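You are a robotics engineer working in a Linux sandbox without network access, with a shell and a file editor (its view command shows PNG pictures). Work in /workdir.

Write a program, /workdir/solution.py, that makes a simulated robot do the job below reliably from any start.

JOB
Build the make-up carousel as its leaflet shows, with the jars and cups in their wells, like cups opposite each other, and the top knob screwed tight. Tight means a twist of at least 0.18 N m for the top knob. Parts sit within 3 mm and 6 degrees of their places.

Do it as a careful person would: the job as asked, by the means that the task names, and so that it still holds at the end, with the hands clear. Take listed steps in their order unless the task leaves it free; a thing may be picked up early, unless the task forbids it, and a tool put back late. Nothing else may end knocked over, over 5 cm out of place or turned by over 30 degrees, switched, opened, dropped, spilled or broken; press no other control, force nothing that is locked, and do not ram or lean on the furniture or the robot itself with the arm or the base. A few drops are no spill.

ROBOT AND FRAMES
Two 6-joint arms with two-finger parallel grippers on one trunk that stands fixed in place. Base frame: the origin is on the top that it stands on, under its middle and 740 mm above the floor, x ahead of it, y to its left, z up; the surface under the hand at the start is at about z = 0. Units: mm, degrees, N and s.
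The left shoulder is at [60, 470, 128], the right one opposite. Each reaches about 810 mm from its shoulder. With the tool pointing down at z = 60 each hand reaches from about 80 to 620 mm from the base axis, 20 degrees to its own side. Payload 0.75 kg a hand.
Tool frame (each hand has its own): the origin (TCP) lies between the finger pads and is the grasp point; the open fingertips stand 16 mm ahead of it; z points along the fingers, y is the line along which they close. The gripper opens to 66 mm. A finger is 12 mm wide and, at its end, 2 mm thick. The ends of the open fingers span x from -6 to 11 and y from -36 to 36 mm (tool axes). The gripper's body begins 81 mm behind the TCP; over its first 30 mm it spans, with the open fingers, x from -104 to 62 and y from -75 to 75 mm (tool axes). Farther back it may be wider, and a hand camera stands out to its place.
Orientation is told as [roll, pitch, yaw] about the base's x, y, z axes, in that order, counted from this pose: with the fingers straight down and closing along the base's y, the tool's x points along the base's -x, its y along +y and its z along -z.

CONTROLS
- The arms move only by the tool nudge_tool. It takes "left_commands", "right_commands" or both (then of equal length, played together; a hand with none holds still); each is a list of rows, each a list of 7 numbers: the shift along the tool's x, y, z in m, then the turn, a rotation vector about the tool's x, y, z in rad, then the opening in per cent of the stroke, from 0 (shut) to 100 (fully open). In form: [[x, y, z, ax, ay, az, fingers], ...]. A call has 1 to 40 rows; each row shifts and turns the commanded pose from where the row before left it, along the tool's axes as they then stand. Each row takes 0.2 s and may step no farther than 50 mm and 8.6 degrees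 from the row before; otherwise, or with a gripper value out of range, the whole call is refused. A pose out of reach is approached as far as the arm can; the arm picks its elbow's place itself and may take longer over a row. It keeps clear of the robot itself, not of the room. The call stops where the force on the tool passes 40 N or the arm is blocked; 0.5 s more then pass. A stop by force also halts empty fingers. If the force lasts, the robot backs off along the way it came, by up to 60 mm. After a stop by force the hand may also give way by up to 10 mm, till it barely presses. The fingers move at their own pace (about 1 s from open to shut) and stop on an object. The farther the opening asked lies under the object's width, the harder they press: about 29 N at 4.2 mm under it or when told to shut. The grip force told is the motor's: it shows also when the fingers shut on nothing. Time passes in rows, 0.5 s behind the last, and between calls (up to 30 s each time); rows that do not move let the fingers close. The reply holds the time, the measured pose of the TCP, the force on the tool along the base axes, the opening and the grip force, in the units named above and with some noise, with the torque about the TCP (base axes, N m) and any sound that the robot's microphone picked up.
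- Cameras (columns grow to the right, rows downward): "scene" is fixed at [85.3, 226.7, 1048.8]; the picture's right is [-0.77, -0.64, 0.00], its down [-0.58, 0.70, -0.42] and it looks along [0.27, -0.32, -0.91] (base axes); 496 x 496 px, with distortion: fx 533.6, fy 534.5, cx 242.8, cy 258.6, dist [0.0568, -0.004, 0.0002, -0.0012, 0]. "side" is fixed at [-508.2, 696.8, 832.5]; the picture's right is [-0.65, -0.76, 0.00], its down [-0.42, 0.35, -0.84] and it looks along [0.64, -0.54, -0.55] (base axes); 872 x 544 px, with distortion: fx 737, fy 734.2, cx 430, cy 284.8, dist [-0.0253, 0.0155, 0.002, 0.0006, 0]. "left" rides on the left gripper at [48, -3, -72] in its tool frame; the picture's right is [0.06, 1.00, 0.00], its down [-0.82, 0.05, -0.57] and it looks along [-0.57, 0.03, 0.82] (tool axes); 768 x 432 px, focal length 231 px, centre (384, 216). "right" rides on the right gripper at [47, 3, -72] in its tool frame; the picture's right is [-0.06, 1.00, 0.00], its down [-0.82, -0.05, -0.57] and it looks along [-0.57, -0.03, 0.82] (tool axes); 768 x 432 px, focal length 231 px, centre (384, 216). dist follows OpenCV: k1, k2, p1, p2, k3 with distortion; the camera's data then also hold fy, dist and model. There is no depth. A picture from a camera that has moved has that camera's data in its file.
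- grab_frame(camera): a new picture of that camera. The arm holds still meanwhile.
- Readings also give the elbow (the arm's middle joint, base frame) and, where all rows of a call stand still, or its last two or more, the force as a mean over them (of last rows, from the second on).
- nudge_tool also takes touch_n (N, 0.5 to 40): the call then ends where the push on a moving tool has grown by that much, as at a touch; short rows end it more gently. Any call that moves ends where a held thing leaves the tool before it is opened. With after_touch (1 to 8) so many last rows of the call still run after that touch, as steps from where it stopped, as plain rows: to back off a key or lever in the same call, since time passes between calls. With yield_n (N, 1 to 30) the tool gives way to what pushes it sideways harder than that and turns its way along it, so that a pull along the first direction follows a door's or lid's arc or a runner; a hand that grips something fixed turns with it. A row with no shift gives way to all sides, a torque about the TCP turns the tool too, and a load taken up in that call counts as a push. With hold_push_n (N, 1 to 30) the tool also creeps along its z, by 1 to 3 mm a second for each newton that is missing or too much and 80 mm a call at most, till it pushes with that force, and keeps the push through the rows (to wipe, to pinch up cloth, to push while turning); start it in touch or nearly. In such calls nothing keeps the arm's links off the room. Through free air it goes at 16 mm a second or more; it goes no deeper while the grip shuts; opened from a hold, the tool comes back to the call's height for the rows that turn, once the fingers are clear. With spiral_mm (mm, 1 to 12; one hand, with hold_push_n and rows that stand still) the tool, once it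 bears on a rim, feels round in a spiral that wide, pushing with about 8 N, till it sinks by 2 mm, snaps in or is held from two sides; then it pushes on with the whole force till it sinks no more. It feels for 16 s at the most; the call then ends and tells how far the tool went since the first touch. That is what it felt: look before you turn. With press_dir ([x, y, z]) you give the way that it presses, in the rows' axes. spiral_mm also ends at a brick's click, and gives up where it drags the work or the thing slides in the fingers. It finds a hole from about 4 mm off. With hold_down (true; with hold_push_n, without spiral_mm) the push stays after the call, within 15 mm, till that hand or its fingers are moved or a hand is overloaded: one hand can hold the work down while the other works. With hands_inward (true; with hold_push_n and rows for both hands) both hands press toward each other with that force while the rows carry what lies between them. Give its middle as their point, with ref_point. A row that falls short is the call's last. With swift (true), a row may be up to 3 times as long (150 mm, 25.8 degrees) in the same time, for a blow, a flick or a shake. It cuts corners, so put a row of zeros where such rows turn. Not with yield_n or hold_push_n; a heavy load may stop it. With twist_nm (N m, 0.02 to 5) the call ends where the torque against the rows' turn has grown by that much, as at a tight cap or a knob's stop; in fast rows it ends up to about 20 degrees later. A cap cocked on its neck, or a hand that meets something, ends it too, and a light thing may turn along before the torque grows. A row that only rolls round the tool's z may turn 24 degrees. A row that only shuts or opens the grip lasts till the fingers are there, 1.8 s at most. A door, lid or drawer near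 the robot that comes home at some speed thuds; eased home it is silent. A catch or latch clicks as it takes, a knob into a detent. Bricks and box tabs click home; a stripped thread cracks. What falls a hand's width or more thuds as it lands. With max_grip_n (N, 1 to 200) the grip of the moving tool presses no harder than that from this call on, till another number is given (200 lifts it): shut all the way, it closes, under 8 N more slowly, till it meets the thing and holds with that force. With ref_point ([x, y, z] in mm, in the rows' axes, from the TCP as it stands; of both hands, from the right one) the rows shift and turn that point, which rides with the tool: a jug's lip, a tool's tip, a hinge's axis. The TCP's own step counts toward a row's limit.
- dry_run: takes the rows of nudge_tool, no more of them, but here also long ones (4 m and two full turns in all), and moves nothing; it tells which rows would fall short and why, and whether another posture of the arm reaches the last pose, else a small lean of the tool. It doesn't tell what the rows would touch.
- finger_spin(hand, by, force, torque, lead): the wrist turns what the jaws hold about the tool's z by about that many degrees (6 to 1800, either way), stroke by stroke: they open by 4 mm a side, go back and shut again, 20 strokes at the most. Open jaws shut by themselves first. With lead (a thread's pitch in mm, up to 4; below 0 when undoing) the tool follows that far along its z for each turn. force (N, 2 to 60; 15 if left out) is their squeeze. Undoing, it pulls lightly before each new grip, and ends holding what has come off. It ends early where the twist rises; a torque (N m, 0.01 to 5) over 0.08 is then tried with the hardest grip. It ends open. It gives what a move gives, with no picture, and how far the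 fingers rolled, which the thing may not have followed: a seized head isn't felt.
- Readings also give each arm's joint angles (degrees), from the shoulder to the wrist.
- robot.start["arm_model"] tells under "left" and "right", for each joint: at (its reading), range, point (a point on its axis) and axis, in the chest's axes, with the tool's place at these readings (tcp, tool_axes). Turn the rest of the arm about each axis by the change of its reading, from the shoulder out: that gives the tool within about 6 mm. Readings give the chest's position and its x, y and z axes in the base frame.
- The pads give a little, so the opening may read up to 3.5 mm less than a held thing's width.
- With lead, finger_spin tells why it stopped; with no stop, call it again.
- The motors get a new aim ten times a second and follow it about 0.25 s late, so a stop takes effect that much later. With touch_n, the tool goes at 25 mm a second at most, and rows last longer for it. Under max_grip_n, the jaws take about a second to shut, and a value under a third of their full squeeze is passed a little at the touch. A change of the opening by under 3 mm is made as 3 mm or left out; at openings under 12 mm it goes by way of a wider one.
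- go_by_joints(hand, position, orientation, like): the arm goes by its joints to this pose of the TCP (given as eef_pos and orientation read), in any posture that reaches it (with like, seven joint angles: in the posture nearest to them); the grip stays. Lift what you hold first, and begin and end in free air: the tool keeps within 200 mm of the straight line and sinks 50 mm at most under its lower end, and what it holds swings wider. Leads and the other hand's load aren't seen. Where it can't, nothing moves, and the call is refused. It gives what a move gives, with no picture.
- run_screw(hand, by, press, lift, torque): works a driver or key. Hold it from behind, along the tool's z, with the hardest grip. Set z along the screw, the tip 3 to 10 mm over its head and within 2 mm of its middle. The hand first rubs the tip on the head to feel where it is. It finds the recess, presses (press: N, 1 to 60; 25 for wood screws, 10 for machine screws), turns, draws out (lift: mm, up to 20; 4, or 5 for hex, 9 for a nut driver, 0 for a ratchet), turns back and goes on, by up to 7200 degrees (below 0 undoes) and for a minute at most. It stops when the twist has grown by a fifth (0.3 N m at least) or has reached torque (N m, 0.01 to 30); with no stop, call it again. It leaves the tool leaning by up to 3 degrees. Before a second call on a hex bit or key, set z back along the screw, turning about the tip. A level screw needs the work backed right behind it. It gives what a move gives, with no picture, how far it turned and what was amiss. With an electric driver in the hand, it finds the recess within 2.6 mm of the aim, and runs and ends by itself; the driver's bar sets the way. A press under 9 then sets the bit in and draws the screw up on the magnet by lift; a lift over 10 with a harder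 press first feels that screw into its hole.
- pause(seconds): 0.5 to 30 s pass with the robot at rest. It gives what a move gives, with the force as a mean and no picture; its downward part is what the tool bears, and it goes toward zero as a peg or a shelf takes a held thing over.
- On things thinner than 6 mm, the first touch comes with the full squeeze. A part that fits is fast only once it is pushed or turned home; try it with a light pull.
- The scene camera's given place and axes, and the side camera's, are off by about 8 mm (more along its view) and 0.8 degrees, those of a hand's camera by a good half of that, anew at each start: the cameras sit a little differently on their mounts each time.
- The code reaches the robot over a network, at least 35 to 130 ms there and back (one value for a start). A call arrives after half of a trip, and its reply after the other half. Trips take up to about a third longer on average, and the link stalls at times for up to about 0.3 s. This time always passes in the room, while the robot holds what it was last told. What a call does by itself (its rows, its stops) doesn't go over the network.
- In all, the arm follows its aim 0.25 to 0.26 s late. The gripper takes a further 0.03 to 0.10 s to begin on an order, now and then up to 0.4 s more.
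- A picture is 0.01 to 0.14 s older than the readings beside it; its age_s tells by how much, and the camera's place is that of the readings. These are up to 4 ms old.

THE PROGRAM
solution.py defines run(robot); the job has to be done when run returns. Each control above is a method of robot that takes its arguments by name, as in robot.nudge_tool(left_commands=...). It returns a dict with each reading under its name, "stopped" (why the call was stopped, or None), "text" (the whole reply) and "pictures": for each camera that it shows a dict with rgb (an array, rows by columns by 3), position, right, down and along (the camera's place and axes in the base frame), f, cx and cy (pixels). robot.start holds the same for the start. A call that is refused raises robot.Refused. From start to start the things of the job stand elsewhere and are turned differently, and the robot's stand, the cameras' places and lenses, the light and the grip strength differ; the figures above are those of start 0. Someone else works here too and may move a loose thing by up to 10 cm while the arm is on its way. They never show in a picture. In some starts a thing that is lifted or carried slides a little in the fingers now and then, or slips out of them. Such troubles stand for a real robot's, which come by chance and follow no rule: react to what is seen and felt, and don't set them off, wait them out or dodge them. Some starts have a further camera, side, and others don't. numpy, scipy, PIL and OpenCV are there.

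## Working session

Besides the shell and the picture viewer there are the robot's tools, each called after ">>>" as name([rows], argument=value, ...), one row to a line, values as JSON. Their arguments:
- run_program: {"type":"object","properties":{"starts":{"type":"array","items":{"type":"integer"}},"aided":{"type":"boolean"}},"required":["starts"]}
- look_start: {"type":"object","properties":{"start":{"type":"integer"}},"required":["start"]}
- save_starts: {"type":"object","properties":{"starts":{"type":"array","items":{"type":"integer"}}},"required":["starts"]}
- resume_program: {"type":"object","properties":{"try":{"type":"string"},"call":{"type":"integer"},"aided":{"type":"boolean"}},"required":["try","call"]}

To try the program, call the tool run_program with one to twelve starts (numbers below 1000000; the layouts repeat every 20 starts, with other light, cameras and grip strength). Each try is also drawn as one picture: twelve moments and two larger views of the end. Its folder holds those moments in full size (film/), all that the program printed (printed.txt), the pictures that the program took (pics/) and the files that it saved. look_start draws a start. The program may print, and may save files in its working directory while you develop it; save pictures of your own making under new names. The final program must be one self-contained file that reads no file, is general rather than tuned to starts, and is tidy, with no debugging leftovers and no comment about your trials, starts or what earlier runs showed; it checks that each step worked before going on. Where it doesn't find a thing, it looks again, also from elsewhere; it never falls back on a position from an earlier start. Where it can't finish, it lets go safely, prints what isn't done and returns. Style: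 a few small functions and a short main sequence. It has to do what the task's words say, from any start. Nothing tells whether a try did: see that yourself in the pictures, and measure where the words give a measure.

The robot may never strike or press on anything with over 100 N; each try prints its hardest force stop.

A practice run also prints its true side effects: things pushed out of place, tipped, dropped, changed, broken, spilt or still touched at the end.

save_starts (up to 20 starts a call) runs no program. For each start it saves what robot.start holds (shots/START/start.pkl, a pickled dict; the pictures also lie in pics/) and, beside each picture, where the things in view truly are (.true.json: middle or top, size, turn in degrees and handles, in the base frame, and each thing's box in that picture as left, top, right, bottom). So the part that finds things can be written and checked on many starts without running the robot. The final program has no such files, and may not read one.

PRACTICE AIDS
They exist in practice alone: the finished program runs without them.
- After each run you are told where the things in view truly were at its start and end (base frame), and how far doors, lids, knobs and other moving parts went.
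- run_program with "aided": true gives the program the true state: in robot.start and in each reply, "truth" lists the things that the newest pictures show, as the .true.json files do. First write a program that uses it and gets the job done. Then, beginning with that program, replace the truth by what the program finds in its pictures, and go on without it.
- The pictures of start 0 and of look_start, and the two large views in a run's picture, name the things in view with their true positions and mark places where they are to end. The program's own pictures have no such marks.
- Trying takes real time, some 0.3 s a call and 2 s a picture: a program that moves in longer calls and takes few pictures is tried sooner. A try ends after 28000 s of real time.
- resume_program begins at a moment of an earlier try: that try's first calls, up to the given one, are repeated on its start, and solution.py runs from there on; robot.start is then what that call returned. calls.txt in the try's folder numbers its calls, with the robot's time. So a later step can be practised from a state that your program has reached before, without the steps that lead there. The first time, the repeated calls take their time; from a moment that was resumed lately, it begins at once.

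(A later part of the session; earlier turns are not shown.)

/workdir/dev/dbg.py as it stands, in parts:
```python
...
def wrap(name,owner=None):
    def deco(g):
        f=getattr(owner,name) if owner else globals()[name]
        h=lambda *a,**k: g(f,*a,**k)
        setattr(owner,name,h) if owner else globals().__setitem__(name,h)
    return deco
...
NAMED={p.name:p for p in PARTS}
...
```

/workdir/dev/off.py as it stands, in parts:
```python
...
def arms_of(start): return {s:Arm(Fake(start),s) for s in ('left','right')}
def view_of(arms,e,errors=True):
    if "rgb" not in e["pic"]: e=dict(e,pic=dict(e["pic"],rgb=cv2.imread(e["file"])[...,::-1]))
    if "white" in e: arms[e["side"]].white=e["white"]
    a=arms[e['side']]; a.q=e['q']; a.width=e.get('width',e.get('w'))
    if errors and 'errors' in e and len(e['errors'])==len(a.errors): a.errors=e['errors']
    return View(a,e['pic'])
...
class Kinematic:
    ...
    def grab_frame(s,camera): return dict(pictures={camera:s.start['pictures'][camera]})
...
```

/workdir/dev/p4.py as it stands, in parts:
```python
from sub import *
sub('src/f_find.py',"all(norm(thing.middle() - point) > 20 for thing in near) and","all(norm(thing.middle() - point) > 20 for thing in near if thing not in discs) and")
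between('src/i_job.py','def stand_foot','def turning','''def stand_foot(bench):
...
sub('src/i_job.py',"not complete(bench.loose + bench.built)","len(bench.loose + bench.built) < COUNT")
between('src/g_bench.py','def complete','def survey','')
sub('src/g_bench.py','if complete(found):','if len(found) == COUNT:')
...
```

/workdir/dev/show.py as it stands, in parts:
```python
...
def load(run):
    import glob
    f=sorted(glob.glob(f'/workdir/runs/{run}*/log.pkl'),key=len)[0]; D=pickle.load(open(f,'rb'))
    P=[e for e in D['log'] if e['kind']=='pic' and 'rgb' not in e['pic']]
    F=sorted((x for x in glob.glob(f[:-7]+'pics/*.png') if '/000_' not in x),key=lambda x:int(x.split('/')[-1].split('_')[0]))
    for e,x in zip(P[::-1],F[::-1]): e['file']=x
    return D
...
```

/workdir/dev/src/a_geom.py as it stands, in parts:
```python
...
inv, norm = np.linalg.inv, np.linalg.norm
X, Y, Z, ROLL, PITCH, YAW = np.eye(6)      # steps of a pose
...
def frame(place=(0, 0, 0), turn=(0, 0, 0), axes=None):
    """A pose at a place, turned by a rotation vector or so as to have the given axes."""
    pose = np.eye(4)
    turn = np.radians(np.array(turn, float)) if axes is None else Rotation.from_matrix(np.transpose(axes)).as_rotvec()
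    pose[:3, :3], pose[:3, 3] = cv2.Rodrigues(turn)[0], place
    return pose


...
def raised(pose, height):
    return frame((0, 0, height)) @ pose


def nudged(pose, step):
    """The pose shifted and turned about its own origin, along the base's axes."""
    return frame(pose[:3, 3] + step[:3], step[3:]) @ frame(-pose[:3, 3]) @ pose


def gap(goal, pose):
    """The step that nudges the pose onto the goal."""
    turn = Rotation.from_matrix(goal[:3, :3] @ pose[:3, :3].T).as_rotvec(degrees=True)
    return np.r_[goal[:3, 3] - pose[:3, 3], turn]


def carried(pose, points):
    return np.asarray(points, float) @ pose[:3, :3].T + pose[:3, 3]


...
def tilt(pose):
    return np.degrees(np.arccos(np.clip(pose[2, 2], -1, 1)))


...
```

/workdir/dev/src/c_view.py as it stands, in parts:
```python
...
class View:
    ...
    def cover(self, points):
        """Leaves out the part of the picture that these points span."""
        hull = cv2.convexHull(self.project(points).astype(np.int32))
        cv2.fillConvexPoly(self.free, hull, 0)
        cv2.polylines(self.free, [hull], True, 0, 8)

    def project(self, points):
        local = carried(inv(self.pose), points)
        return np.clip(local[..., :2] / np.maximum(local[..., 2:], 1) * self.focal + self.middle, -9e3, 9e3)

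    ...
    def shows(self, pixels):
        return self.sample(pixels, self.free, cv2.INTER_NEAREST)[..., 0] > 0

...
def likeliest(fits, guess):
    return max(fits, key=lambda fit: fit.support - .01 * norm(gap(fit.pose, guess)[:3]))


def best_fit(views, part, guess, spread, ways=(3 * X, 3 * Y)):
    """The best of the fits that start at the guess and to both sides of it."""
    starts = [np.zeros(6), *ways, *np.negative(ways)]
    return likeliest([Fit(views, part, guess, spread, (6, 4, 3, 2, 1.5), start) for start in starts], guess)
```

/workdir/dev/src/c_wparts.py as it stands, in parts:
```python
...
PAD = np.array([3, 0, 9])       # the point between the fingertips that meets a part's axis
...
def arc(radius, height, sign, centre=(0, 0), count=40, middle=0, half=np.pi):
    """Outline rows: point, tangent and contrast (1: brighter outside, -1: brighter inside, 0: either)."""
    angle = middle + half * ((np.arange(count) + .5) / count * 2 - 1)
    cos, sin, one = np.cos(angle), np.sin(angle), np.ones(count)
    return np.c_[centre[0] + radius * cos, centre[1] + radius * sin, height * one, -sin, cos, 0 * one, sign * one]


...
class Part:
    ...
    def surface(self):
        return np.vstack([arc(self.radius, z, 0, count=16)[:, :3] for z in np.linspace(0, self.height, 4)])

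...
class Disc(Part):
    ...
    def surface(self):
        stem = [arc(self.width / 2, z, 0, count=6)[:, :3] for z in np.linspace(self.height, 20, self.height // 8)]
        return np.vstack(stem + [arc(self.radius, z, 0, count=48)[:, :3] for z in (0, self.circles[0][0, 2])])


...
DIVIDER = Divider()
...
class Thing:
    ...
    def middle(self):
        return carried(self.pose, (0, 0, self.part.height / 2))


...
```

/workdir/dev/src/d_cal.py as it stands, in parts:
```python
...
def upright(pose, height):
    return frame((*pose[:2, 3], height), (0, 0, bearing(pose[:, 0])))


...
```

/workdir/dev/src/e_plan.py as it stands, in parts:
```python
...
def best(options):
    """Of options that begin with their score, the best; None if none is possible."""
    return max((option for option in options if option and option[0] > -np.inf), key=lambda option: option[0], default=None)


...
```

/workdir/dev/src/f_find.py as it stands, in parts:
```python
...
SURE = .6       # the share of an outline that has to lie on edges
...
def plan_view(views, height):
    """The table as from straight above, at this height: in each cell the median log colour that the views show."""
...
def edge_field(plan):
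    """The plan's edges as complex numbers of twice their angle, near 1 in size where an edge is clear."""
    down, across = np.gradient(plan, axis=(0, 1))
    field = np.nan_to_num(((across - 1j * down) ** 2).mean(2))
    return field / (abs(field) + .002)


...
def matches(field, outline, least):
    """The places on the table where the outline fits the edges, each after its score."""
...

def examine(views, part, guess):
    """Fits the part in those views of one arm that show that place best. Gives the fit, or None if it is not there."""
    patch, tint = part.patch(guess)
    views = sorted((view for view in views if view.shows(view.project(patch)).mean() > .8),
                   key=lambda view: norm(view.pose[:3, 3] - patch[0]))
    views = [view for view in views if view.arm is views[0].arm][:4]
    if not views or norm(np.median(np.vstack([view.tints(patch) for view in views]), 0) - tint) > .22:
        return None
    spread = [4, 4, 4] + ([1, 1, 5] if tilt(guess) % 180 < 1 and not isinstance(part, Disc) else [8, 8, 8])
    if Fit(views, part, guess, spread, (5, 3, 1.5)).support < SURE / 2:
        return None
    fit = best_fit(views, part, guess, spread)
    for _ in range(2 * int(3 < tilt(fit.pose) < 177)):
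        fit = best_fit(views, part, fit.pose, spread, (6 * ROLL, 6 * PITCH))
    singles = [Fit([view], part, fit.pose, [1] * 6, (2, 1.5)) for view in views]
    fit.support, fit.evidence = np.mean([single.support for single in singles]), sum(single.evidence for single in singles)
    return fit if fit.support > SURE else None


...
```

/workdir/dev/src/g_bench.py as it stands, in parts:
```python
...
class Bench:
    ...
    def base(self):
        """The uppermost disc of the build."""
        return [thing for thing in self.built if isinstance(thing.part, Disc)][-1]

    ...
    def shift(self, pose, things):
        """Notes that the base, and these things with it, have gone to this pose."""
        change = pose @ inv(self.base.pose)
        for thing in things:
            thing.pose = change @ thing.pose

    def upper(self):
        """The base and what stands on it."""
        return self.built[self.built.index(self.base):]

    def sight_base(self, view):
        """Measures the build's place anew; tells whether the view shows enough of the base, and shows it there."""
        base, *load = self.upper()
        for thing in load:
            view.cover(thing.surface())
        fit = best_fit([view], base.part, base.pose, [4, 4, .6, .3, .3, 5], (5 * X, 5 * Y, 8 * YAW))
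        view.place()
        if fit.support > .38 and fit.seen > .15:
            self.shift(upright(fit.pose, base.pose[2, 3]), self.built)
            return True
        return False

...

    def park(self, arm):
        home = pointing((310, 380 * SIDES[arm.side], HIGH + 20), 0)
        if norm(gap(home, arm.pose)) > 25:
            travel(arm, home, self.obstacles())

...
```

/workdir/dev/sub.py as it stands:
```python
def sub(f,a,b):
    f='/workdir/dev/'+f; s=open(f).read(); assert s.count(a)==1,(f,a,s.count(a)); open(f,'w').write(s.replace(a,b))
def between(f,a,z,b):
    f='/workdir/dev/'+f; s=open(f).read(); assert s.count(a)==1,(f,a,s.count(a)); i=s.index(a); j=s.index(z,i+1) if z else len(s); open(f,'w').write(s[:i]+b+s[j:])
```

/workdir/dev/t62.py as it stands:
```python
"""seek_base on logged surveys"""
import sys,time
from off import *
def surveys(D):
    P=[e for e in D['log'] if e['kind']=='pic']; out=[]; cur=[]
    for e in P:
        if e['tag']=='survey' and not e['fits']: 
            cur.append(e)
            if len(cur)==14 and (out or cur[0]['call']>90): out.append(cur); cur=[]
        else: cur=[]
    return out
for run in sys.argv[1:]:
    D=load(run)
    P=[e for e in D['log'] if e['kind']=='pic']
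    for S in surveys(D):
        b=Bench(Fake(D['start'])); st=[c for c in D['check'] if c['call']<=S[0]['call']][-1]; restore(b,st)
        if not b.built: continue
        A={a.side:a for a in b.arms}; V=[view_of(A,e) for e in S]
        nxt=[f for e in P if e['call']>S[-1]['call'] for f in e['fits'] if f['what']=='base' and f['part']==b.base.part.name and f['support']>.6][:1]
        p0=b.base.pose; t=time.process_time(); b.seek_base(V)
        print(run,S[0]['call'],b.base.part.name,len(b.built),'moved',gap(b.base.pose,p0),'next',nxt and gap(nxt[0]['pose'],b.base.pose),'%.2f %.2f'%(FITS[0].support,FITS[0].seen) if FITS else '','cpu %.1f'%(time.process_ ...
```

```bash
cd /workdir/dev; cat sub.py; python - <<'E'
from sub import *
sub('src/f_find.py','''def examine(views, part, guess):
    """Fits the part in those views of one arm that show that place best. Gives the fit, or None if it is not there."""
    patch, tint = part.patch(guess)
    views = sorted((view for view in views if view.shows(view.project(patch)).mean() > .8),
                   key=lambda view: norm(view.pose[:3, 3] - patch[0]))
    views = [view for view in views if view.arm is views[0].arm][:4]
''','''def views_of(points, views):
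    """Those views of one arm that show the points best."""
    views = sorted((view for view in views if view.shows(view.project(points)).mean() > .8),
                   key=lambda view: norm(view.pose[:3, 3] - points[0]))
    return [view for view in views if view.arm is views[0].arm][:4]


def examine(views, part, guess):
    """Fits the part near the guess. Gives the fit, or None if it is not there."""
    patch, tint = part.patch(guess)
    views = views_of(patch, views)
''')
between('src/g_bench.py','    def sight_base(self, view):','    def park(','''    def fit_base(self, views, guess):
        """Fits the base near the guess, leaving out what its load hides."""
        base, *load = self.upper()
        for view, thing in itertools.product(views, load):
            view.cover(carried(guess @ inv(base.pose), thing.surface()))
        fit = best_fit(views, base.part, guess, [4, 4, .6, .3, .3, 5], (5 * X, 5 * Y, 8 * YAW))
        for view in views:
            view.place()
        return fit

    def accept(self, fit):
        """Takes the build's place from a fit of its base; tells whether the fit is good enough for that."""
        if good := fit.support > .38 and fit.seen > .15:
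            self.shift(upright(fit.pose, self.base.pose[2, 3]), self.built)
        return good

    def sight_base(self, view):
        return self.accept(self.fit_base([view], self.base.pose))

    def seek_base(self, views):
        """Measures the build's place anew when it may have been pushed or turned."""
        part, pose, fits = self.base.part, self.base.pose, []
        field = edge_field(plan_view(views, pose[2, 3] + 12))
        places = [pose[:2, 3]] + [place for _, place in matches(field, arc(part.radius, 0, 0, count=90), .25)]
        for place, turn in itertools.product(places, range(-32, 33, 16)):
            guess = nudged(pose, np.r_[place - pose[:2, 3], 0, 0, 0, turn])
            if norm(place - pose[:2, 3]) < 120 and (near := views_of(part.patch(guess)[0], views)):
                fits.append(self.fit_base(near, guess))
        if fits:
            self.accept(max(fits, key=lambda fit: fit.support))

''')
E
sed -n 36,75p src/g_bench.py; cat >> dbg.py <<'E'
@wrap('accept',Bench)
def _(f,bench,fit): FITS[:]=[fit]; return f(bench,fit)
E
python t62.py 032_start104 032_start102 032_start107 032_start108 031_start17 031_start33 031_start4 031_start46 032_start110
```

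```text
def sub(f,a,b):
    f='/workdir/dev/'+f; s=open(f).read(); assert s.count(a)==1,(f,a,s.count(a)); open(f,'w').write(s.replace(a,b))
def between(f,a,z,b):
    f='/workdir/dev/'+f; s=open(f).read(); assert s.count(a)==1,(f,a,s.count(a)); i=s.index(a); j=s.index(z,i+1) if z else len(s); open(f,'w').write(s[:i]+b+s[j:])
        """Notes that the base, and these things with it, have gone to this pose."""
        change = pose @ inv(self.base.pose)
        for thing in things:
            thing.pose = change @ thing.pose

    def upper(self):
        """The base and what stands on it."""
        return self.built[self.built.index(self.base):]

    def fit_base(self, views, guess):
        """Fits the base near the guess, leaving out what its load hides."""
        base, *load = self.upper()
        for view, thing in itertools.product(views, load):
            view.cover(carried(guess @ inv(base.pose), thing.surface()))
        fit = best_fit(views, base.part, guess, [4, 4, .6, .3, .3, 5], (5 * X, 5 * Y, 8 * YAW))
        for view in views:
            view.place()
        return fit

    def accept(self, fit):
        """Takes the build's place from a fit of its base; tells whether the fit is good enough for that."""
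        if good := fit.support > .38 and fit.seen > .15:
            self.shift(upright(fit.pose, self.base.pose[2, 3]), self.built)
        return good

    def sight_base(self, view):
        return self.accept(self.fit_base([view], self.base.pose))

    def seek_base(self, views):
        """Measures the build's place anew when it may have been pushed or turned."""
        part, pose, fits = self.base.part, self.base.pose, []
        field = edge_field(plan_view(views, pose[2, 3] + 12))
        places = [pose[:2, 3]] + [place for _, place in matches(field, arc(part.radius, 0, 0, count=90), .25)]
        for place, turn in itertools.product(places, range(-32, 33, 16)):
            guess = nudged(pose, np.r_[place - pose[:2, 3], 0, 0, 0, turn])
            if norm(place - pose[:2, 3]) < 120 and (near := views_of(part.patch(guess)[0], views)):
                fits.append(self.fit_base(near, guess))
        if fits:
            self.accept(max(fits, key=lambda fit: fit.support))

032_start104 943 small tier 19 moved [ 5.4 -9.3  0.   0.   0.  -2.6] next [-1.6  9.3 -0.3 -0.1  0.   0.2] 0.87 0.34 cpu 1.1
032_start104 1000 small tier 19 moved [ 6.7 -9.8  0.   0.   0.  -3.8] next [-2.9  9.9 -0.3 -0.1  0.   1.5] 0.82 0.32 cpu 2.4
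032_start104 1054 small tier 19 moved [ 6.7 -9.8  0.   0.   0.  -0.1] next [-2.9  9.8 -0.3 -0.1  0.  -2.2] 0.74 0.24 cpu 2.7
032_start104 1111 small tier 19 moved [  6.5  -9.6   0.    0.    0.  -10.3] next [-2.7  9.6 -0.3 -0.1  0.   8. ] 0.78 0.40 cpu 1.0
032_start104 1168 small tier 19 moved [ 6.6 -9.8  0.   0.   0.  -8.5] next [-2.7  9.8 -0.3 -0.1  0.   6.2] 0.77 0.39 cpu 1.0
032_start104 1231 small tier 19 moved [  3.5  -1.2  -0.    0.    0.  -20.3] next [ 0.3  1.3 -0.3 -0.1  0.  17.9] 0.91 0.26 cpu 2.2
032_start104 1276 small tier 19 moved [  3.4  -1.1   0.    0.    0.  -20.4] next [ 0.2 -0.  -0.2 -0.   0.  13.5] 0.97 0.25 cpu 1.4
032_start102 437 large tier 10 moved [ 0.5 -0.2  0.   0.   0.   1. ] next [ -0.   -0.3   0.1   0.1  -0.2 -90.5] 0.80 0.57 cpu 1.5
032_start107 388 large tier 9 moved [0.1 3.  0.  0.  0.  0.2] next [-0.5 -1.6 -0.   0.   0.1 89.9] 0.81 0.62 cpu 1.7
032_start107 510 large tier 11 moved [0.2 1.8 0.  0.  0.  0.1] next [ 0.1 -2.  -0.1  0.   0.   0.1] 0.95 0.40 cpu 1.8
032_start108 465 large tier 10 moved [ 0.6 -0.   0.   0.   0.   2.2] next [ -0.1  -0.7   0.   -0.1   0.  -89.4] 0.84 0.50 cpu 1.8
031_start17 277 large tier 3 moved [ 0.4 -0.4  0.   0.   0.   0. ] next [ 0.1  1.2 -0.7 -0.  -0.1  0.1] 0.81 0.89 cpu 1.7
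031_start17 315 large tier 3 moved [ 0.4 -0.2  0.   0.   0.  -0.2] next [ 0.1  0.9 -0.7 -0.  -0.1  0.3] 0.76 0.98 cpu 1.3
031_start17 796 small tier 16 moved [-0.1 -1.   0.   0.   0.   0.5] next [ 0.  -0.1 -0.5 -0.1 -0.  -0.2] 0.76 0.48 cpu 2.1
031_start17 879 small tier 18 moved [-0.5 -0.3  0.   0.   0.  -0.2] next [-0.2  0.9 -0.1 -0.  -0.  -0.7] 0.92 0.34 cpu 1.7
031_start33 295 large tier 6 moved [0.1 0.2 0.  0.  0.  0. ] next [ -0.3  -0.8  -0.7   0.   -0.1 -90. ] 0.84 0.83 cpu 1.6
031_start33 423 large tier 7 moved [-0.2  1.2  0.   0.   0.   0. ] next [ 1.2 -2.1 -0.5 -0.1 -0.1  3.1] 0.86 0.76 cpu 1.6
031_start33 553 large tier 9 moved [ 0.3  1.   0.   0.   0.  44.4] next [-0.4 -1.2 -0.5  0.  -0.1 -0. ] 0.78 0.63 cpu 1.7
031_start33 685 large tier 12 moved [-0.   1.   0.   0.   0.  -0.2] next [ 0.2  0.1 -0.3 -0.  -0.   0.3] 0.97 0.35 cpu 1.6
031_start33 723 large tier 12 moved [ 0.1  1.   0.   0.   0.  -1.1] next [ 0.   0.1 -0.3 -0.  -0.   1.1] 0.98 0.31 cpu 2.1
031_start33 761 large tier 12 moved [ 0.1  0.9  0.   0.   0.  -0.3] next [ 0.   0.1 -0.3 -0.  -0.   0.4] 0.98 0.42 cpu 1.0
031_start33 828 small tier 13 moved [0.  0.  0.  0.  0.  0.1] next [-0.1  0.4 -0.7  0.  -0.1 -0.2] 0.79 0.95 cpu 0.9
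031_start4 271 foot 2 moved [0. 0. 0. 0. 0. 0.] next [] 0.31 0.83 cpu 4.3
031_start4 309 foot 2 moved [0. 0. 0. 0. 0. 0.] next [] 0.28 0.83 cpu 3.2
031_start4 347 foot 2 moved [0. 0. 0. 0. 0. 0.] next [] 0.25 0.84 cpu 4.9
031_start4 387 foot 2 moved [0. 0. 0. 0. 0. 0.] next [] 0.26 0.85 cpu 4.5
031_start4 425 foot 2 moved [0. 0. 0. 0. 0. 0.] next [] 0.30 0.83 cpu 3.2
031_start4 463 foot 2 moved [0. 0. 0. 0. 0. 0.] next [] 0.30 0.82 cpu 3.0
031_start4 503 foot 2 moved [0. 0. 0. 0. 0. 0.] next [] 0.28 0.84 cpu 3.2
031_start4 541 foot 2 moved [0. 0. 0. 0. 0. 0.] next [] 0.31 0.81 cpu 3.5
031_start4 579 foot 2 moved [0. 0. 0. 0. 0. 0.] next [] 0.24 0.86 cpu 2.0
031_start4 619 foot 2 moved [0. 0. 0. 0. 0. 0.] next [] 0.27 0.85 cpu 2.4
031_start4 657 foot 2 moved [0. 0. 0. 0. 0. 0.] next [] 0.27 0.82 cpu 5.0
031_start4 695 foot 2 moved [0. 0. 0. 0. 0. 0.] next [] 0.31 0.82 cpu 3.5
031_start4 735 foot 2 moved [0. 0. 0. 0. 0. 0.] next [] 0.36 0.86 cpu 3.0
031_start4 773 foot 2 moved [0. 0. 0. 0. 0. 0.] next [] 0.27 0.84 cpu 4.0
031_start4 811 foot 2 moved [0. 0. 0. 0. 0. 0.] next [] 0.35 0.86 cpu 2.9
031_start4 851 foot 2 moved [0. 0. 0. 0. 0. 0.] next [] 0.30 0.89 cpu 2.1
031_start4 889 foot 2 moved [0. 0. 0. 0. 0. 0.] next [] 0.32 0.91 cpu 4.4
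031_start4 927 foot 2 moved [0. 0. 0. 0. 0. 0.] next [] 0.22 0.82 cpu 3.8
031_start4 967 foot 2 moved [0. 0. 0. 0. 0. 0.] next [] 0.34 0.82 cpu 3.5
031_start4 1005 foot 2 moved [0. 0. 0. 0. 0. 0.] next [] 0.27 0.82 cpu 3.1
031_start4 1043 foot 2 moved [0. 0. 0. 0. 0. 0.] next [] 0.31 0.83 cpu 3.5
031_start46 136 foot 1 moved [-30.   64.2   0.    0.    0.   16. ] next [  0.2   0.   -0.2   0.    0.  -26. ] 0.88 0.92 cpu 0.9
031_start46 220 foot 2 moved [ -0.5   0.2   0.    0.    0.  -32. ] next [ 0.7  0.1 -0.2  0.  -0.  71.7] 0.85 0.76 cpu 1.5
031_start46 589 large tier 11 moved [-0.2 -0.   0.   0.   0.   0.3] next [-0.2  0.1 -0.1 -0.  -0.   0.4] 0.91 0.34 cpu 2.6
031_start46 730 large tier 12 moved [-0.   0.2  0.   0.   0.   0. ] next [] 0.94 0.30 cpu 1.9
031_start46 936 large tier 12 moved [ 0.2  0.   0.   0.   0.  -0.3] next [] 0.99 0.30 cpu 1.0
031_start46 1147 large tier 12 moved [ 0.5 -0.1  0.   0.   0.  -0.4] next [] 1.00 0.32 cpu 1.4
031_start46 1358 large tier 12 moved [ 0.2  0.5  0.   0.   0.  -0.6] next [] 0.94 0.33 cpu 1.4
031_start46 1569 large tier 12 moved [0.1 0.1 0.  0.  0.  0.3] next [] 0.95 0.33 cpu 1.4
031_start46 1781 large tier 12 moved [0.1 0.1 0.  0.  0.  0.1] next [] 0.93 0.29 cpu 1.8
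031_start46 1994 large tier 12 moved [0.2 0.  0.  0.  0.  0.1] next [] 0.94 0.30 cpu 1.7
032_start110 162 foot 1 moved [0.2 1.9 0.  0.  0.  0.1] next [ 0.3 -0.3  0.1  0.   0.  20.3] 0.83 0.96 cpu 0.9
032_start110 209 foot 1 moved [  0.2   1.9   0.    0.    0.  -31.8] next [ 0.3 -0.3  0.1  0.   0.  52.3] 0.87 0.91 cpu 1.3
032_start110 259 foot 1 moved [ 0.2  1.6  0.   0.   0.  16.1] next [ 0.3 -0.   0.1  0.   0.   4.4] 0.88 0.90 cpu 1.3
032_start110 309 foot 1 moved [  0.4   3.4   0.    0.    0.  -32.1] next [ 0.1 -1.8  0.1  0.   0.  52.6] 0.93 0.98 cpu 1.0
032_start110 356 foot 1 moved [  0.3   3.3   0.    0.    0.  -16.1] next [ 0.2 -1.8  0.1  0.   0.  36.6] 0.93 0.98 cpu 1.0
```

```bash
cd /workdir/dev; python - <<'E'
from sub import *
sub('src/g_bench.py','''        if fits:
            self.accept(max(fits, key=lambda fit: fit.support))
''','''        if fits := [fit for fit in fits if fit.support > SURE]:
            self.accept(max(fits, key=lambda fit: fit.support))
''')
E
cat > t65.py <<'E'
"""all in-hand fits with pivot starts"""
import sys,glob,os,pickle,time
from off import *
for run in sys.argv[1:]:
    try: D=load(run)
    except Exception: continue
    A=arms_of(D['start']); P=[e for e in D['log'] if e['kind']=='pic']
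    for e in P:
        for f in e.get('fits',[]):
            if f['what'].startswith('held'):
                v=view_of(A,e); part=v.held=NAMED[f['part']]; g=f['guess']; arm=A[e['side']]
                if isinstance(part,Disc): continue
                pad=arm.pose@frame(PAD); t=time.process_time()
                loc=lambda T: gap(inv(pad)@T@inv(g)@pad,np.eye(4))
                F={(s,p):best_fit([v],part,raised(pad@frame(turn=(0,p,0))@inv(pad)@g,-s),[2,2,2,3,3,3],[np.r_[3*arm.pose[:3,0],0,0,0]]) for s in (0,4,8,12) for p in (0,-10,10,-20,20)}
                old=likeliest([F[k] for k in F if k[1]==0],g); new=likeliest(F.values(),g)
                print(run,e['call'],part.name.replace(' ','_'),'%.2f'%(new.support-old.support),'old %.2f'%old.support,loc(old.pose),'new %.2f'%new.support,loc(new.pose),'cpu %.1f'%(time.process_time()-t),flush=True)
E
python t65.py $(cd ../runs; ls -d 025* 026* 031*) > /tmp/s1.txt & python t65.py $(cd ../runs; ls -d 032*) > /tmp/s2.txt; wait; cat /tmp/s1.txt /tmp/s2.txt > /tmp/s.txt; wc -l /tmp/s.txt; sort -k4 -n -r /tmp/s.txt | head -50
```

```text
514 /tmp/s.txt
032_start103 203 divider 0.35 old 0.63 [-4.4  0.  -0.7  0.2  0.6 -0.2] new 0.98 [  0.   -0.2   0.9   0.2 -10.7   1. ] cpu 0.3
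032_start101 290 divider 0.35 old 0.63 [ 0.9  0.2  1.1  0.5 -1.5 -0.4] new 0.98 [ -2.3   0.2  -0.2   0.1 -10.4  -0.3] cpu 0.3
032_start106 528 tall_cup 0.24 old 0.69 [ 0.5  0.2 -0.3  0.3 -0.5  0.1] new 0.93 [ 1.4  0.2 -0.2  0.5  6.9  0.2] cpu 0.2
026_start15 437 powder_jar 0.23 old 0.71 [ 0.3 -0.1  0.1  1.   0.3  0.2] new 0.94 [-1.8  0.4  2.8  0.1 -8.6  0. ] cpu 0.2
032_start106 198 divider 0.22 old 0.76 [-3.5  0.4 -0.   0.4 -0.9 -0.9] new 0.98 [-0.1 -0.1  0.4  0.3 -8.6  0.6] cpu 0.3
032_start110 689 powder_jar 0.21 old 0.72 [-0.4  0.   0.7 -0.1  0.9 -0. ] new 0.94 [-1.8  0.1  2.4  0.5 -7.9  0.1] cpu 0.2
026_start17 432 divider 0.21 old 0.75 [-1.6 -0.2 -0.5 -0.1  1.6 -0. ] new 0.96 [-0.4 -0.1 -0.4 -0.1 10.5 -0.4] cpu 0.3
031_start33 907 tall_cup 0.20 old 0.80 [-0.1  0.  -0.  -0.  -0.2 -0. ] new 1.00 [ -1.7  -0.   -2.    0.3 -17.6   0.2] cpu 0.3
025_start2 355 divider 0.19 old 0.67 [-2.6  0.2 -0.3  0.2  2.3 -0. ] new 0.86 [-1.9  0.2 -0.1  0.2 11.7  0.3] cpu 0.3
026_start22 303 divider 0.18 old 0.71 [-2.   0.1 -0.3  0.   1.7  0.5] new 0.89 [ 0.8 -0.  -0.7  0.1  9.4  1. ] cpu 0.3
026_start19 638 low_cup 0.18 old 0.53 [-0.4 -0.1 -0.3 -0.  -0.3 -0. ] new 0.70 [-1.8 -0.8  1.1 -1.6  9.6 -0.6] cpu 0.2
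032_start111 318 powder_jar 0.17 old 0.73 [-0.1  0.3  0.5 -0.1  0.5 -0. ] new 0.90 [ -2.2   0.3   2.5   0.1 -18.8   0.1] cpu 0.2
032_start110 652 powder_jar 0.16 old 0.81 [ 0.   0.2 -0.3  0.3  0.9  0.1] new 0.97 [-1.3  0.3  1.6  0.3 -8.2  0.1] cpu 0.2
032_start109 346 powder_jar 0.15 old 0.78 [-0.7 -0.1  1.1  0.4 -4.   0.1] new 0.94 [-1.2 -0.1  1.6 -0.1 -8.3 -0. ] cpu 0.2
031_start33 903 tall_cup 0.15 old 0.84 [ 0.2 -0.  -0.4  0.  -0.3  0. ] new 0.98 [ -1.3  -0.   -2.2   0.2 -17.6   0.2] cpu 0.3
026_start17 379 divider 0.15 old 0.82 [-3.3  0.1 -0.6  0.1  3.2 -0.4] new 0.97 [ 3.   0.1 -1.1  0.1  7.6 -0.5] cpu 0.3
031_start33 205 divider 0.13 old 0.85 [-4.1  0.1 -1.4  0.1  0.9 -0.3] new 0.98 [-1.3 -0.1  2.4  0.1 -7.5  0.2] cpu 0.3
026_start17 439 divider 0.13 old 0.75 [-0.3  0.4  3.6  0.3  0.  -0.1] new 0.88 [ 1.1  0.1  0.1  0.1  8.9 -0.1] cpu 0.3
025_start2 215 divider 0.13 old 0.83 [-0.9  0.   0.1  0.1  0.8  0.1] new 0.96 [-5.6 -0.4 10.3 -0.3 10.9  0.5] cpu 0.3
026_start10 399 powder_jar 0.12 old 0.85 [-0.1  0.   0.4  0.2  0.3  0. ] new 0.97 [-1.8 -0.1  2.7  0.2 -8.9  0.1] cpu 0.2
032_start110 864 collar 0.11 old 0.85 [-0.8 -0.3  0.9 -1.1  1.3  0. ] new 0.96 [-0.6 -0.2  1.4 -0.  -3.2 -0. ] cpu 0.2
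032_start106 309 powder_jar 0.11 old 0.76 [-0.5  0.2  0.6 -0.  -2.8  0. ] new 0.87 [-1.2  0.3  1.  -0.4 -8.9 -0.1] cpu 0.2
031_start17 578 powder_jar 0.11 old 0.87 [-0.8  0.2  0.7  0.1 -0.3  0. ] new 0.97 [ -0.7   0.2  -0.4   0.  -14.2   0. ] cpu 0.2
026_start22 238 divider 0.11 old 0.52 [ 0.2  0.7 -0.3  0.6  0.  -0.4] new 0.63 [ -0.6   1.2  -0.    1.4 -19.7  -0.4] cpu 0.3
025_start9 326 powder_jar 0.11 old 0.82 [-0.4 -1.9  1.5 -0.5 -3.  -0.1] new 0.93 [-1.2 -1.9  2.7 -1.1 -9.6 -0.3] cpu 0.2
025_start2 230 divider 0.11 old 0.86 [-8.6 -0.2 10.6 -0.2  3.1 -0. ] new 0.96 [-7.4 -0.4 10.5 -0.2 12.3  0.6] cpu 0.3
032_start105 404 powder_jar 0.10 old 0.74 [-0.1 -0.  -0.2  1.1 -3.8  0.2] new 0.84 [-0.6  0.2  0.4 -0.  -9.1 -0. ] cpu 0.2
032_start104 416 powder_jar 0.10 old 0.87 [-0.3  0.1  0.7  0.2  0.5  0.1] new 0.97 [-1.8  0.2  2.6  0.3 -7.6  0.1] cpu 0.2
032_start103 329 powder_jar 0.10 old 0.87 [-0.1  0.3  0.8 -0.6 -1.4 -0.1] new 0.97 [-0.9  0.5  1.7  0.1 -9.6  0. ] cpu 0.2
031_start17 360 divider 0.10 old 0.90 [ 3.7 -0.2 -1.2 -0.1 -2.1  0.3] new 1.00 [ 2.4 -0.1 -0.9 -0.1  8.2 -0.1] cpu 0.3
026_start4 382 divider 0.10 old 0.90 [-0.5 -0.8  7.7 -0.7 -2.1  0. ] new 1.00 [  0.2  -0.9   7.8  -0.7 -12.2  -0.4] cpu 0.3
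025_start2 491 divider 0.10 old 0.63 [ 0.2  0.5 -0.8  0.8 -0.5  0.5] new 0.73 [ 3.8  0.8 -0.5  0.9 -8.4 -0.1] cpu 0.3
032_start111 117 bearing_ring 0.09 old 0.73 [-0.4  0.2  0.   0.6  2.5  0.3] new 0.82 [-0.6  0.2 -0.6  0.1  6.8  0. ] cpu 0.2
031_start33 917 tall_cup 0.09 old 0.86 [-2.5 -0.1  2.7  0.2  2.1  0.1] new 0.95 [-1.2 -0.  -0.5  0.  -9.1  0. ] cpu 0.3
032_start111 419 powder_jar 0.08 old 0.86 [-1.   0.1  1.3 -0.1 -2.7 -0. ] new 0.94 [-1.5  0.1  1.7  0.5 -8.7  0.2] cpu 0.2
032_start108 671 low_cup 0.08 old 0.86 [-0.3  0.  -0.4  0.2 -0.1  0.1] new 0.94 [ -0.8   0.1  -1.2   0.6 -17.2   0.4] cpu 0.3
026_start15 511 powder_jar 0.08 old 0.87 [ 0.4 -0.3 -1.   0.2 -0.  -0.1] new 0.95 [ 0.7 -0.1 -0.6  1.3 -3.  -0.5] cpu 0.3
026_start11 773 top_knob 0.08 old 0.87 [ 0.1 -0.4  0.5 -0.2 -2.5 -0.1] new 0.95 [-0.2 -0.4  0.7 -0.6 -4.7 -0.2] cpu 0.3
026_start10 328 powder_jar 0.08 old 0.80 [-1.6  0.2  1.7  0.2 -3.7  0. ] new 0.88 [-2.1  0.3  2.2 -0.4 -7.8 -0.1] cpu 0.2
025_start9 781 top_knob 0.08 old 0.87 [-0.8  0.5  0.4  0.3 -2.9  0.1] new 0.95 [-0.2  0.5 -0.3  0.7  0.5  0.1] cpu 0.2
032_start111 287 divider 0.07 old 0.79 [-2.5 -0.4  0.8 -0.3  2.1  0.5] new 0.86 [-1.8 -0.4  3.1 -0.3 10.4  1. ] cpu 0.3
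032_start111 170 divider 0.07 old 0.83 [-1.1 -0.4  0.6 -0.2  1.3  0.5] new 0.90 [-1.5 -0.4  2.6 -0.2  9.9  0.9] cpu 0.3
032_start109 373 powder_jar 0.07 old 0.83 [-0.  -0.6  0.3 -0.4 -0.4 -0.2] new 0.90 [ 1.6 -0.3 -1.8  0.5  8.5  0.2] cpu 0.2
032_start107 174 divider 0.07 old 0.90 [-0.3 -0.3  3.3 -0.2 -0.9  0. ] new 0.97 [ 0.2 -0.  -0.4  0.2 -9.8 -0.6] cpu 0.3
032_start105 464 spacer_sleeve 0.07 old 0.87 [-0.9  0.1  0.9  0.1  1.3  0. ] new 0.95 [-0.8  0.1  0.8  0.3  0.2  0. ] cpu 0.2
032_start104 594 collar 0.07 old 0.81 [ 0.6  0.5 -1.   1.6 -0.   0.3] new 0.87 [ 0.2  0.3 -1.2  0.1  4.  -0.1] cpu 0.2
032_start104 303 divider 0.07 old 0.89 [-2.3 -0.5  6.8 -0.4 -0.4  0.2] new 0.96 [ 0.5 -0.  -0.5  0.   9.7  0.9] cpu 0.3
032_start103 390 powder_jar 0.07 old 0.86 [-0.1  0.1  1.3  0.4 -2.6  0.1] new 0.94 [-0.6  0.2  2.   0.3 -9.4  0.1] cpu 0.2
032_start102 289 divider 0.07 old 0.89 [ 0.1 -0.1  0.2 -0.1 -0.1  0.1] new 0.96 [ 0.5 -0.4  3.6 -0.3  8.1  0.7] cpu 0.3
026_start33 387 powder_jar 0.07 old 0.93 [-1.1  0.4  1.9 -0.5 -1.2 -0.2] new 1.00 [-1.7  0.4  2.3 -0.2 -8.1 -0.1] cpu 0.2
```

```bash
cd /workdir/dev; cat > t65.py <<'E'
"""all in-hand fits with pivot starts"""
import sys,glob,os,pickle,time
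from off import *
for run in sys.argv[1:]:
    try: D=load(run)
    except Exception: continue
    A=arms_of(D['start']); P=[e for e in D['log'] if e['kind']=='pic']
    for e in P:
        for f in e.get('fits',[]):
            if f['what'].startswith('held') and f['part']=='divider':
                v=view_of(A,e); part=v.held=NAMED[f['part']]; g=f['guess']; arm=A[e['side']]
                pad=arm.pose@frame(PAD); t=time.process_time()
                loc=lambda T: gap(inv(pad)@T@inv(g)@pad,np.eye(4))
                F={(s,p):best_fit([v],part,raised(pad@frame(turn=(0,p,0))@inv(pad)@g,-s),[2,2,2,3,3,3],[np.r_[3*arm.pose[:3,0],0,0,0]]) for s in (0,4,8,12) for p in (0,-10,10,-20,20)}
                old=likeliest([F[k] for k in F if k[1]==0],g); new=max(F.values(),key=lambda f:f.support-.02*(norm(loc(f.pose)[:3])+.25*norm(loc(f.pose)[3:])))
                side=np.sign(carried(inv(pad)@g,(0,0,20))[0])
                print(run,e['call'],'%.1f'%norm(gap(new.pose,old.pose)),'side %d'%side,'old %.2f'%old.support,loc(old.pose)[[0,2,4]],'new %.2f'%new.support,loc(new.pose)[[0,2,4]],flush=True)
E
python t65.py $(cd ../runs; ls -d 025* 026* 031*) > /tmp/s1.txt & python t65.py $(cd ../runs; ls -d 032*) > /tmp/s2.txt; wait; cat /tmp/s1.txt /tmp/s2.txt > /tmp/s.txt; wc -l /tmp/s.txt; sort -k3 -n -r /tmp/s.txt | head -32
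```

```text
171 /tmp/s.txt
026_start4 382 23.0 side 1 old 0.90 [-0.5  7.7 -2.1] new 1.00 [  2.3   0.8 -21.5]
025_start2 491 22.6 side -1 old 0.63 [ 0.2 -0.8 -0.5] new 0.83 [ -1.   -1.1 -19.3]
026_start22 238 22.2 side 1 old 0.52 [ 0.2 -0.3  0. ] new 0.63 [ -0.6  -0.  -19.7]
032_start104 303 15.8 side 1 old 0.89 [-2.3  6.8 -0.4] new 0.96 [ 0.5 -0.5  9.7]
025_start2 408 13.6 side 1 old 0.79 [-0.8  3.4 -0.6] new 0.82 [ 0.3 -0.5  9.8]
025_start2 243 12.8 side 1 old 0.93 [-6.9  6.8  3.2] new 0.96 [-5.4  4.6 13.1]
025_start1 190 12.4 side 1 old 0.96 [-3.7  0.7  2.6] new 1.00 [-1.6 -0.  -8.9]
032_start101 290 12.3 side -1 old 0.63 [ 0.9  1.1 -1.5] new 0.98 [ -2.3  -0.2 -10.4]
026_start22 215 12.3 side 1 old 0.65 [-3.7  3.6  2.1] new 0.70 [ 2.5 -0.8  8.1]
026_start8 311 12.1 side 1 old 0.96 [-5.8  7.4  1.9] new 0.96 [-3.9  0.1 -7.4]
032_start110 570 11.8 side 1 old 0.97 [ 0.3  6.8 -2.4] new 0.97 [  2.4   0.4 -11.7]
032_start104 177 11.8 side 1 old 0.93 [-2.4  3.6  0.6] new 0.90 [  0.4  -0.2 -10. ]
026_start4 374 11.8 side 1 old 1.00 [-2.1  7.7 -1.1] new 0.96 [-1.3  0.5 -9.5]
026_start17 439 11.7 side 1 old 0.75 [-0.3  3.6  0. ] new 0.88 [1.1 0.1 8.9]
025_start1 216 11.7 side 1 old 1.00 [-1.8  7.  -0.9] new 1.00 [-1.2 -0.2 -9.1]
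032_start106 244 11.5 side 1 old 0.96 [-3.3  3.4  1.3] new 1.00 [-0.8 -0.6 -9.1]
025_start2 230 11.5 side 1 old 0.86 [-8.6 10.6  3.1] new 0.73 [-2.2  0.4  1.7]
032_start108 204 11.4 side 1 old 1.00 [-2.3  4.   0.3] new 1.00 [-0.4  0.2 -9.8]
032_start103 203 11.4 side -1 old 0.63 [-4.4 -0.7  0.6] new 0.98 [  0.    0.9 -10.7]
026_start17 253 11.4 side 1 old 0.96 [-3.3  0.3  2.5] new 1.00 [-3.4 -0.6 -7.3]
025_start2 355 11.4 side 1 old 0.67 [-2.6 -0.3  2.3] new 0.86 [-1.9 -0.1 11.7]
032_start110 522 11.3 side 1 old 1.00 [ 0.8  7.  -2.8] new 1.00 [ -0.2   0.4 -10.2]
032_start103 300 11.3 side 1 old 1.00 [-0.9  7.2 -1.9] new 0.93 [ -0.5   0.5 -10.1]
026_start19 186 11.3 side 1 old 0.93 [ 0.4  6.2 -2.2] new 1.00 [  1.   -0.3 -10.5]
031_start17 360 11.2 side 1 old 0.90 [ 3.7 -1.2 -2.1] new 1.00 [ 2.4 -0.9  8.2]
032_start102 289 11.1 side 1 old 0.89 [ 0.1  0.2 -0.1] new 0.96 [0.6 0.4 9.2]
026_start33 315 11.1 side 1 old 1.00 [-4.   3.4  2.1] new 1.00 [-3.7 -0.7 -7. ]
025_start2 219 10.9 side 1 old 0.86 [-6.3  7.   2.7] new 0.93 [-5.   7.6 11.6]
025_start1 263 10.9 side 1 old 1.00 [-3.8  4.1  1.5] new 1.00 [-3.7  0.1 -7.5]
025_start1 198 10.9 side 1 old 1.00 [-2.7  4.   0.8] new 1.00 [-2.5 -0.1 -8.2]
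026_start17 432 10.8 side 1 old 0.75 [-1.6 -0.5  1.6] new 0.96 [-0.4 -0.4 10.5]
026_start8 272 10.7 side 1 old 0.93 [-0.2  3.1 -0.9] new 0.97 [ 0.5 -0.5 -9.9]
```

```bash
cd /workdir/dev; python - <<'E'
import json
d=json.load(open('/workdir/shots/1/pics/000_scene.true.json'))
print([t for t in d['things'] if 'divider' in t['name']][:1])
E
grep -A12 -B12 '#204 ' ../runs/032_start108/printed.txt | cut -c1-150 | head -40; sed -n 200,206p ../runs/032_start108/calls.txt | cut -c1-150; cat e31.py
```

```text
[{'name': 'divider', 'centre': [365.0, -435.0, 31.0], 'size': [72.0, 4.0, 40.0], 'yaw': -90.0, 'tilt': 0, 'foot_top_z': [11.0, 51.0], 'box': [354, 341, 391, 368]}]
   move [0.4 0.1 -0.5] [1.0 -3.7 -0.7]
   move [-0.6 -1.1 1.6] [-0.4 0.1 -0.3]
   seated #184 [-0.5 -0.1 0.0 0.3 0.2 -0.1] 0.81 0.93
STEP 3 call 186 t 400.10
 plan divider -3.04 0 cpu 0.39
 pick divider right [370.5 -380.0 11.0] tilt 0.00 lean 10.00 yaw 90.81 t 400.10
   sight #193 [1.2 0.7 0.1 0.1 0.0 -0.3] 1.00 1.00
   settle 1 [-0.4 -0.4 0.1]
   sight #196 [0.3 -0.2 -0.1 -0.2 0.0 -0.0] 1.00 1.00
   move [0.2 -0.3 -1.3] [-0.2 -0.1 -0.6]
   grip 3.00 22.30
 insert [191.9 -35.3 28.0] yaw -51.74
   held 3.0 #204 [0.1 -0.3 -4.5 0.4 0.0 0.2] 1.00 0.47
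!! 440#204 held divider [0.1 -0.3 -4.5 0.4 0.0 0.2] 1.00
   base #204 [-0.1 1.1 -0.4 -0.0 0.1 0.2] 0.81 0.61
   settle 2 [0.0 -0.3 0.5]
   move [0.4 0.7 1.1] [-0.5 1.1 -0.1]
   move [-0.2 -0.2 1.8] [-1.6 -1.8 0.0]
   move [-0.8 0.7 0.9] [0.4 1.4 -1.2]
   move [1.2 0.5 3.3] [-0.5 -1.3 1.5]
   base #213 [-0.1 0.6 -0.3 0.0 0.2 0.7] 0.83 0.62
   seated #213 [0.8 -0.4 -3.1 0.5 -0.1 -0.6] 0.88 0.86
STEP 4 call 215 t 461.10
 plan divider -7.24 -45 cpu 0.77
 turn -45
   base #222 [0.6 -0.8 -0.0 -0.0 -0.0 0.1] 0.85 0.82
   settle 4 [0.2 -0.3 5.9]
--
   sight #976 [0.1 -0.1 -0.5 0.0 -0.0 -0.0] 0.88 1.00
   settle 2 [-0.0 -0.6 3.4]
   grip 28.30 22.20
 stroke 2.37 171.91 ft 0.34
   base #991 [-0.2 -2.0 -0.3 -0.1 0.0 -0.9] 0.94 0.34
   sight #991 [0.3 1.8 0.0 -0.1 -0.0 0.0] 0.90 1.00
The carousel is built and its knob is tight.



......................................................................................................................................................
SUMMARY t 2011.8 cpu 110 steps 20
200 435.0 s nudge_tool
201 436.8 s nudge_tool
202 437.6 s go_by_joints
203 440.5 s nudge_tool
204 440.6 s grab_frame
205 442.4 s nudge_tool
206 444.6 s nudge_tool
# practice only: things are let fall on purpose, to exercise the recovery
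RNG=[None]; LEFT=[None]; DROPPED={}; P_DROP=.33
@wrap('pick')
def _(f,bench,arm,thing,grasp):
    if RNG[0] is None: RNG[0]=np.random.default_rng(int(abs(arm.zero).sum()*1000+abs(arm.mount).sum()*1e4)+SEED)
    key=len(CHECK); LEFT[0]=None
    f(bench,arm,thing,grasp)
    if key not in DROPPED: DROPPED[key]=1; LEFT[0]=1+int(RNG[0].exponential(11)) if RNG[0].random()<P_DROP else None
SEED=1
@wrap('play',Arm)
def _(f,self,commands,**k):
    if self.part and LEFT[0] is not None and self.opening==0:
        if LEFT[0]<len(commands):
            n=LEFT[0]; LEFT[0]=None; f(self,commands[:n+1],**k); note('DROP',self.part.name,(self.pose@self.held)[:3,3])
            self.opening=self.width+8; f(self,[commands[n]]*4); self.hold(None); self.synchronise(); raise Trouble('dropped')
        LEFT[0]-=len(commands)
    f(self,commands,**k)
```

```bash
cd /workdir/dev; cat > ../solution.py <<'E'
def run(robot):
    for c in ('left','right','scene'):
        r=robot.grab_frame(camera=c)
        print(c,[(t['centre'],t['yaw'],t['tilt']) for t in r['truth'] if t['name']=='divider' and t['centre'][2]>50])
E
python - <<'E'
from off import *
for run,c in (('032_start108',204),('032_start104',177),('032_start106',244),('032_start103',203)):
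    D=load(run); A=arms_of(D['start']); e=[e for e in D['log'] if e['kind']=='pic' and e['call']==c][0]; f=e['fits'][0]
    for k in ('guess','pose'): print(run,c,k,Thing(DIVIDER,f[k]).middle(),tilt(f[k]))
E
```

```text
032_start108 204 guess [196.  -37.5  83.5] 14.317848752716891
032_start108 204 pose [196.1 -38.   79. ] 14.645062440662924
032_start104 177 guess [214.6 -16.6  82.9] 13.968300582780364
032_start104 177 pose [215.1 -17.1  78.8] 14.625051362120152
032_start106 244 guess [215.8 -20.2  83.8] 13.963609771609185
032_start106 244 pose [217.2 -20.7  79.6] 15.315198638177915
032_start103 203 guess [147.9 -44.5  86.4] 14.644939085848694
032_start103 203 pose [149.  -41.   88.8] 14.08614641604152
```

>>> resume_program(try="032_start108", call=204, aided=true)

```text
start 108: the program ran to its end; ended at 441 s after 3 calls; force stops 0; side effects: cz divider0 is still touched; picture: runs/033_start108/film.png
truly, at the start (base frame, mm): carousel foot middle [437.0, -33.0, 91.0], turned -96.0 degrees; bearing ring middle [350.0, 340.0, 13.0], turned -90.0 degrees; spacer sleeve middle [478.0, 368.0, 16.0], turned -95.0 degrees; collar middle [272.0, 27.0, 13.0], turned -90.0 degrees; large tier middle [425.0, 190.0, 39.0], turned -90.0 degrees; small tier middle [440.0, -235.0, 29.0], turned -90.0 degrees; divider middle [365.0, -385.0, 31.0], turned -90.0 degrees; powder jar middle [295.0, 83.0, 23.0], turned -163.0 degrees; tall cup middle [281.0, -125.0, 27.0], turned -177.0 degrees; divider middle [410.0, -385.0, 31.0], turned -90.0 degrees; powder jar middle [280.0, 160.0, 23.0], turned -90.0 degrees; low cup middle [298.0, -215.0, 21.0], turned 171.0 degrees; divider middle [455.0, -385.0, 31.0], turned -90.0 degrees; powder jar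 middle [280.0, 225.0, 23.0], turned -90.0 degrees; tall cup middle [299.0, -437.0, 27.0], turned 67.0 degrees; divider middle [500.0, -385.0, 31.0], turned -90.0 degrees
truly, at the end (base frame, mm): carousel foot middle [160.0, 2.0, 83.0], turned -148.0 degrees; bearing ring middle [160.0, 1.0, 19.0], turned 125.0 degrees; spacer sleeve middle [478.0, 368.0, 16.0], turned -95.0 degrees; collar middle [272.0, 27.0, 13.0], turned -90.0 degrees; large tier middle [159.0, 1.0, 55.0], turned -142.0 degrees; small tier middle [440.0, -235.0, 29.0], turned -90.0 degrees; divider middle [194.0, -42.0, 81.0], turned 128.0 degrees; powder jar middle [295.0, 83.0, 23.0], turned -163.0 degrees; tall cup middle [281.0, -125.0, 27.0], turned -177.0 degrees; divider middle [410.0, -385.0, 31.0], turned -90.0 degrees; powder jar middle [280.0, 160.0, 23.0], turned -90.0 degrees; low cup middle [298.0, -215.0, 21.0], turned 171.0 degrees; divider middle [455.0, -385.0, 31.0], turned -90.0 degrees; powder jar middle [280.0, 225.0, 23.0], turned -90.0 degrees; tall cup middle [299.0, -437.0, 27.0], turned 67.0 degrees; divider middle [500.0, -385.0, 31.0], turned -90.0 degrees
left [([194.0, -42.0, 81.0], 128.0, 10)]
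right [([194.0, -42.0, 81.0], 128.0, 10)]
scene [([194.0, -42.0, 81.0], 128.0, 10)]
```

>>> resume_program(try="032_start104", call=177, aided=true)

```text
start 104: the program ran to its end; ended at 384 s after 3 calls; force stops 0; side effects: cz divider0 is still touched; picture: runs/034_start104/film.png
truly, at the start (base frame, mm): carousel foot middle [421.0, 31.0, 91.0], turned -62.0 degrees; bearing ring middle [374.0, 409.0, 13.0], turned 50.0 degrees; spacer sleeve middle [479.0, 405.0, 16.0], turned 176.0 degrees; collar middle [272.0, 77.0, 13.0], turned -90.0 degrees; large tier middle [425.0, 240.0, 39.0], turned -90.0 degrees; small tier middle [440.0, -185.0, 29.0], turned -90.0 degrees; divider middle [365.0, -335.0, 31.0], turned -90.0 degrees; powder jar middle [278.0, 18.0, 23.0], turned 16.0 degrees; tall cup middle [314.0, -133.0, 27.0], turned -13.0 degrees; divider middle [410.0, -335.0, 31.0], turned -90.0 degrees; powder jar middle [280.0, 210.0, 23.0], turned -90.0 degrees; low cup middle [297.0, -229.0, 21.0], turned 174.0 degrees; divider middle [455.0, -335.0, 31.0], turned -90.0 degrees; powder jar middle [280.0, 275.0, 23.0], turned -90.0 degrees; tall cup middle [119.0, -328.0, 19.0], turned 101.0 degrees; divider middle [500.0, -335.0, 31.0], turned -90.0 degrees
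truly, at the end (base frame, mm): carousel foot middle [166.0, -3.0, 83.0], turned -169.0 degrees; bearing ring middle [166.0, -4.0, 19.0], turned -103.0 degrees; spacer sleeve middle [479.0, 405.0, 16.0], turned 176.0 degrees; collar middle [272.0, 77.0, 13.0], turned -90.0 degrees; large tier middle [166.0, -4.0, 55.0], turned -106.0 degrees; small tier middle [440.0, -185.0, 29.0], turned -90.0 degrees; divider middle [218.0, -18.0, 83.0], turned 164.0 degrees; powder jar middle [278.0, 18.0, 23.0], turned 16.0 degrees; tall cup middle [314.0, -133.0, 27.0], turned -13.0 degrees; divider middle [410.0, -335.0, 31.0], turned -90.0 degrees; powder jar middle [280.0, 210.0, 23.0], turned -90.0 degrees; low cup middle [297.0, -229.0, 21.0], turned 174.0 degrees; divider middle [455.0, -335.0, 31.0], turned -90.0 degrees; powder jar middle [280.0, 275.0, 23.0], turned -90.0 degrees; tall cup middle [119.0, -328.0, 19.0], turned 101.0 degrees; divider middle [500.0, -335.0, 31.0], turned -90.0 degrees
left [([218.0, -18.0, 83.0], 164.0, 14)]
right [([218.0, -18.0, 83.0], 164.0, 14)]
scene [([218.0, -18.0, 83.0], 164.0, 14)]
```

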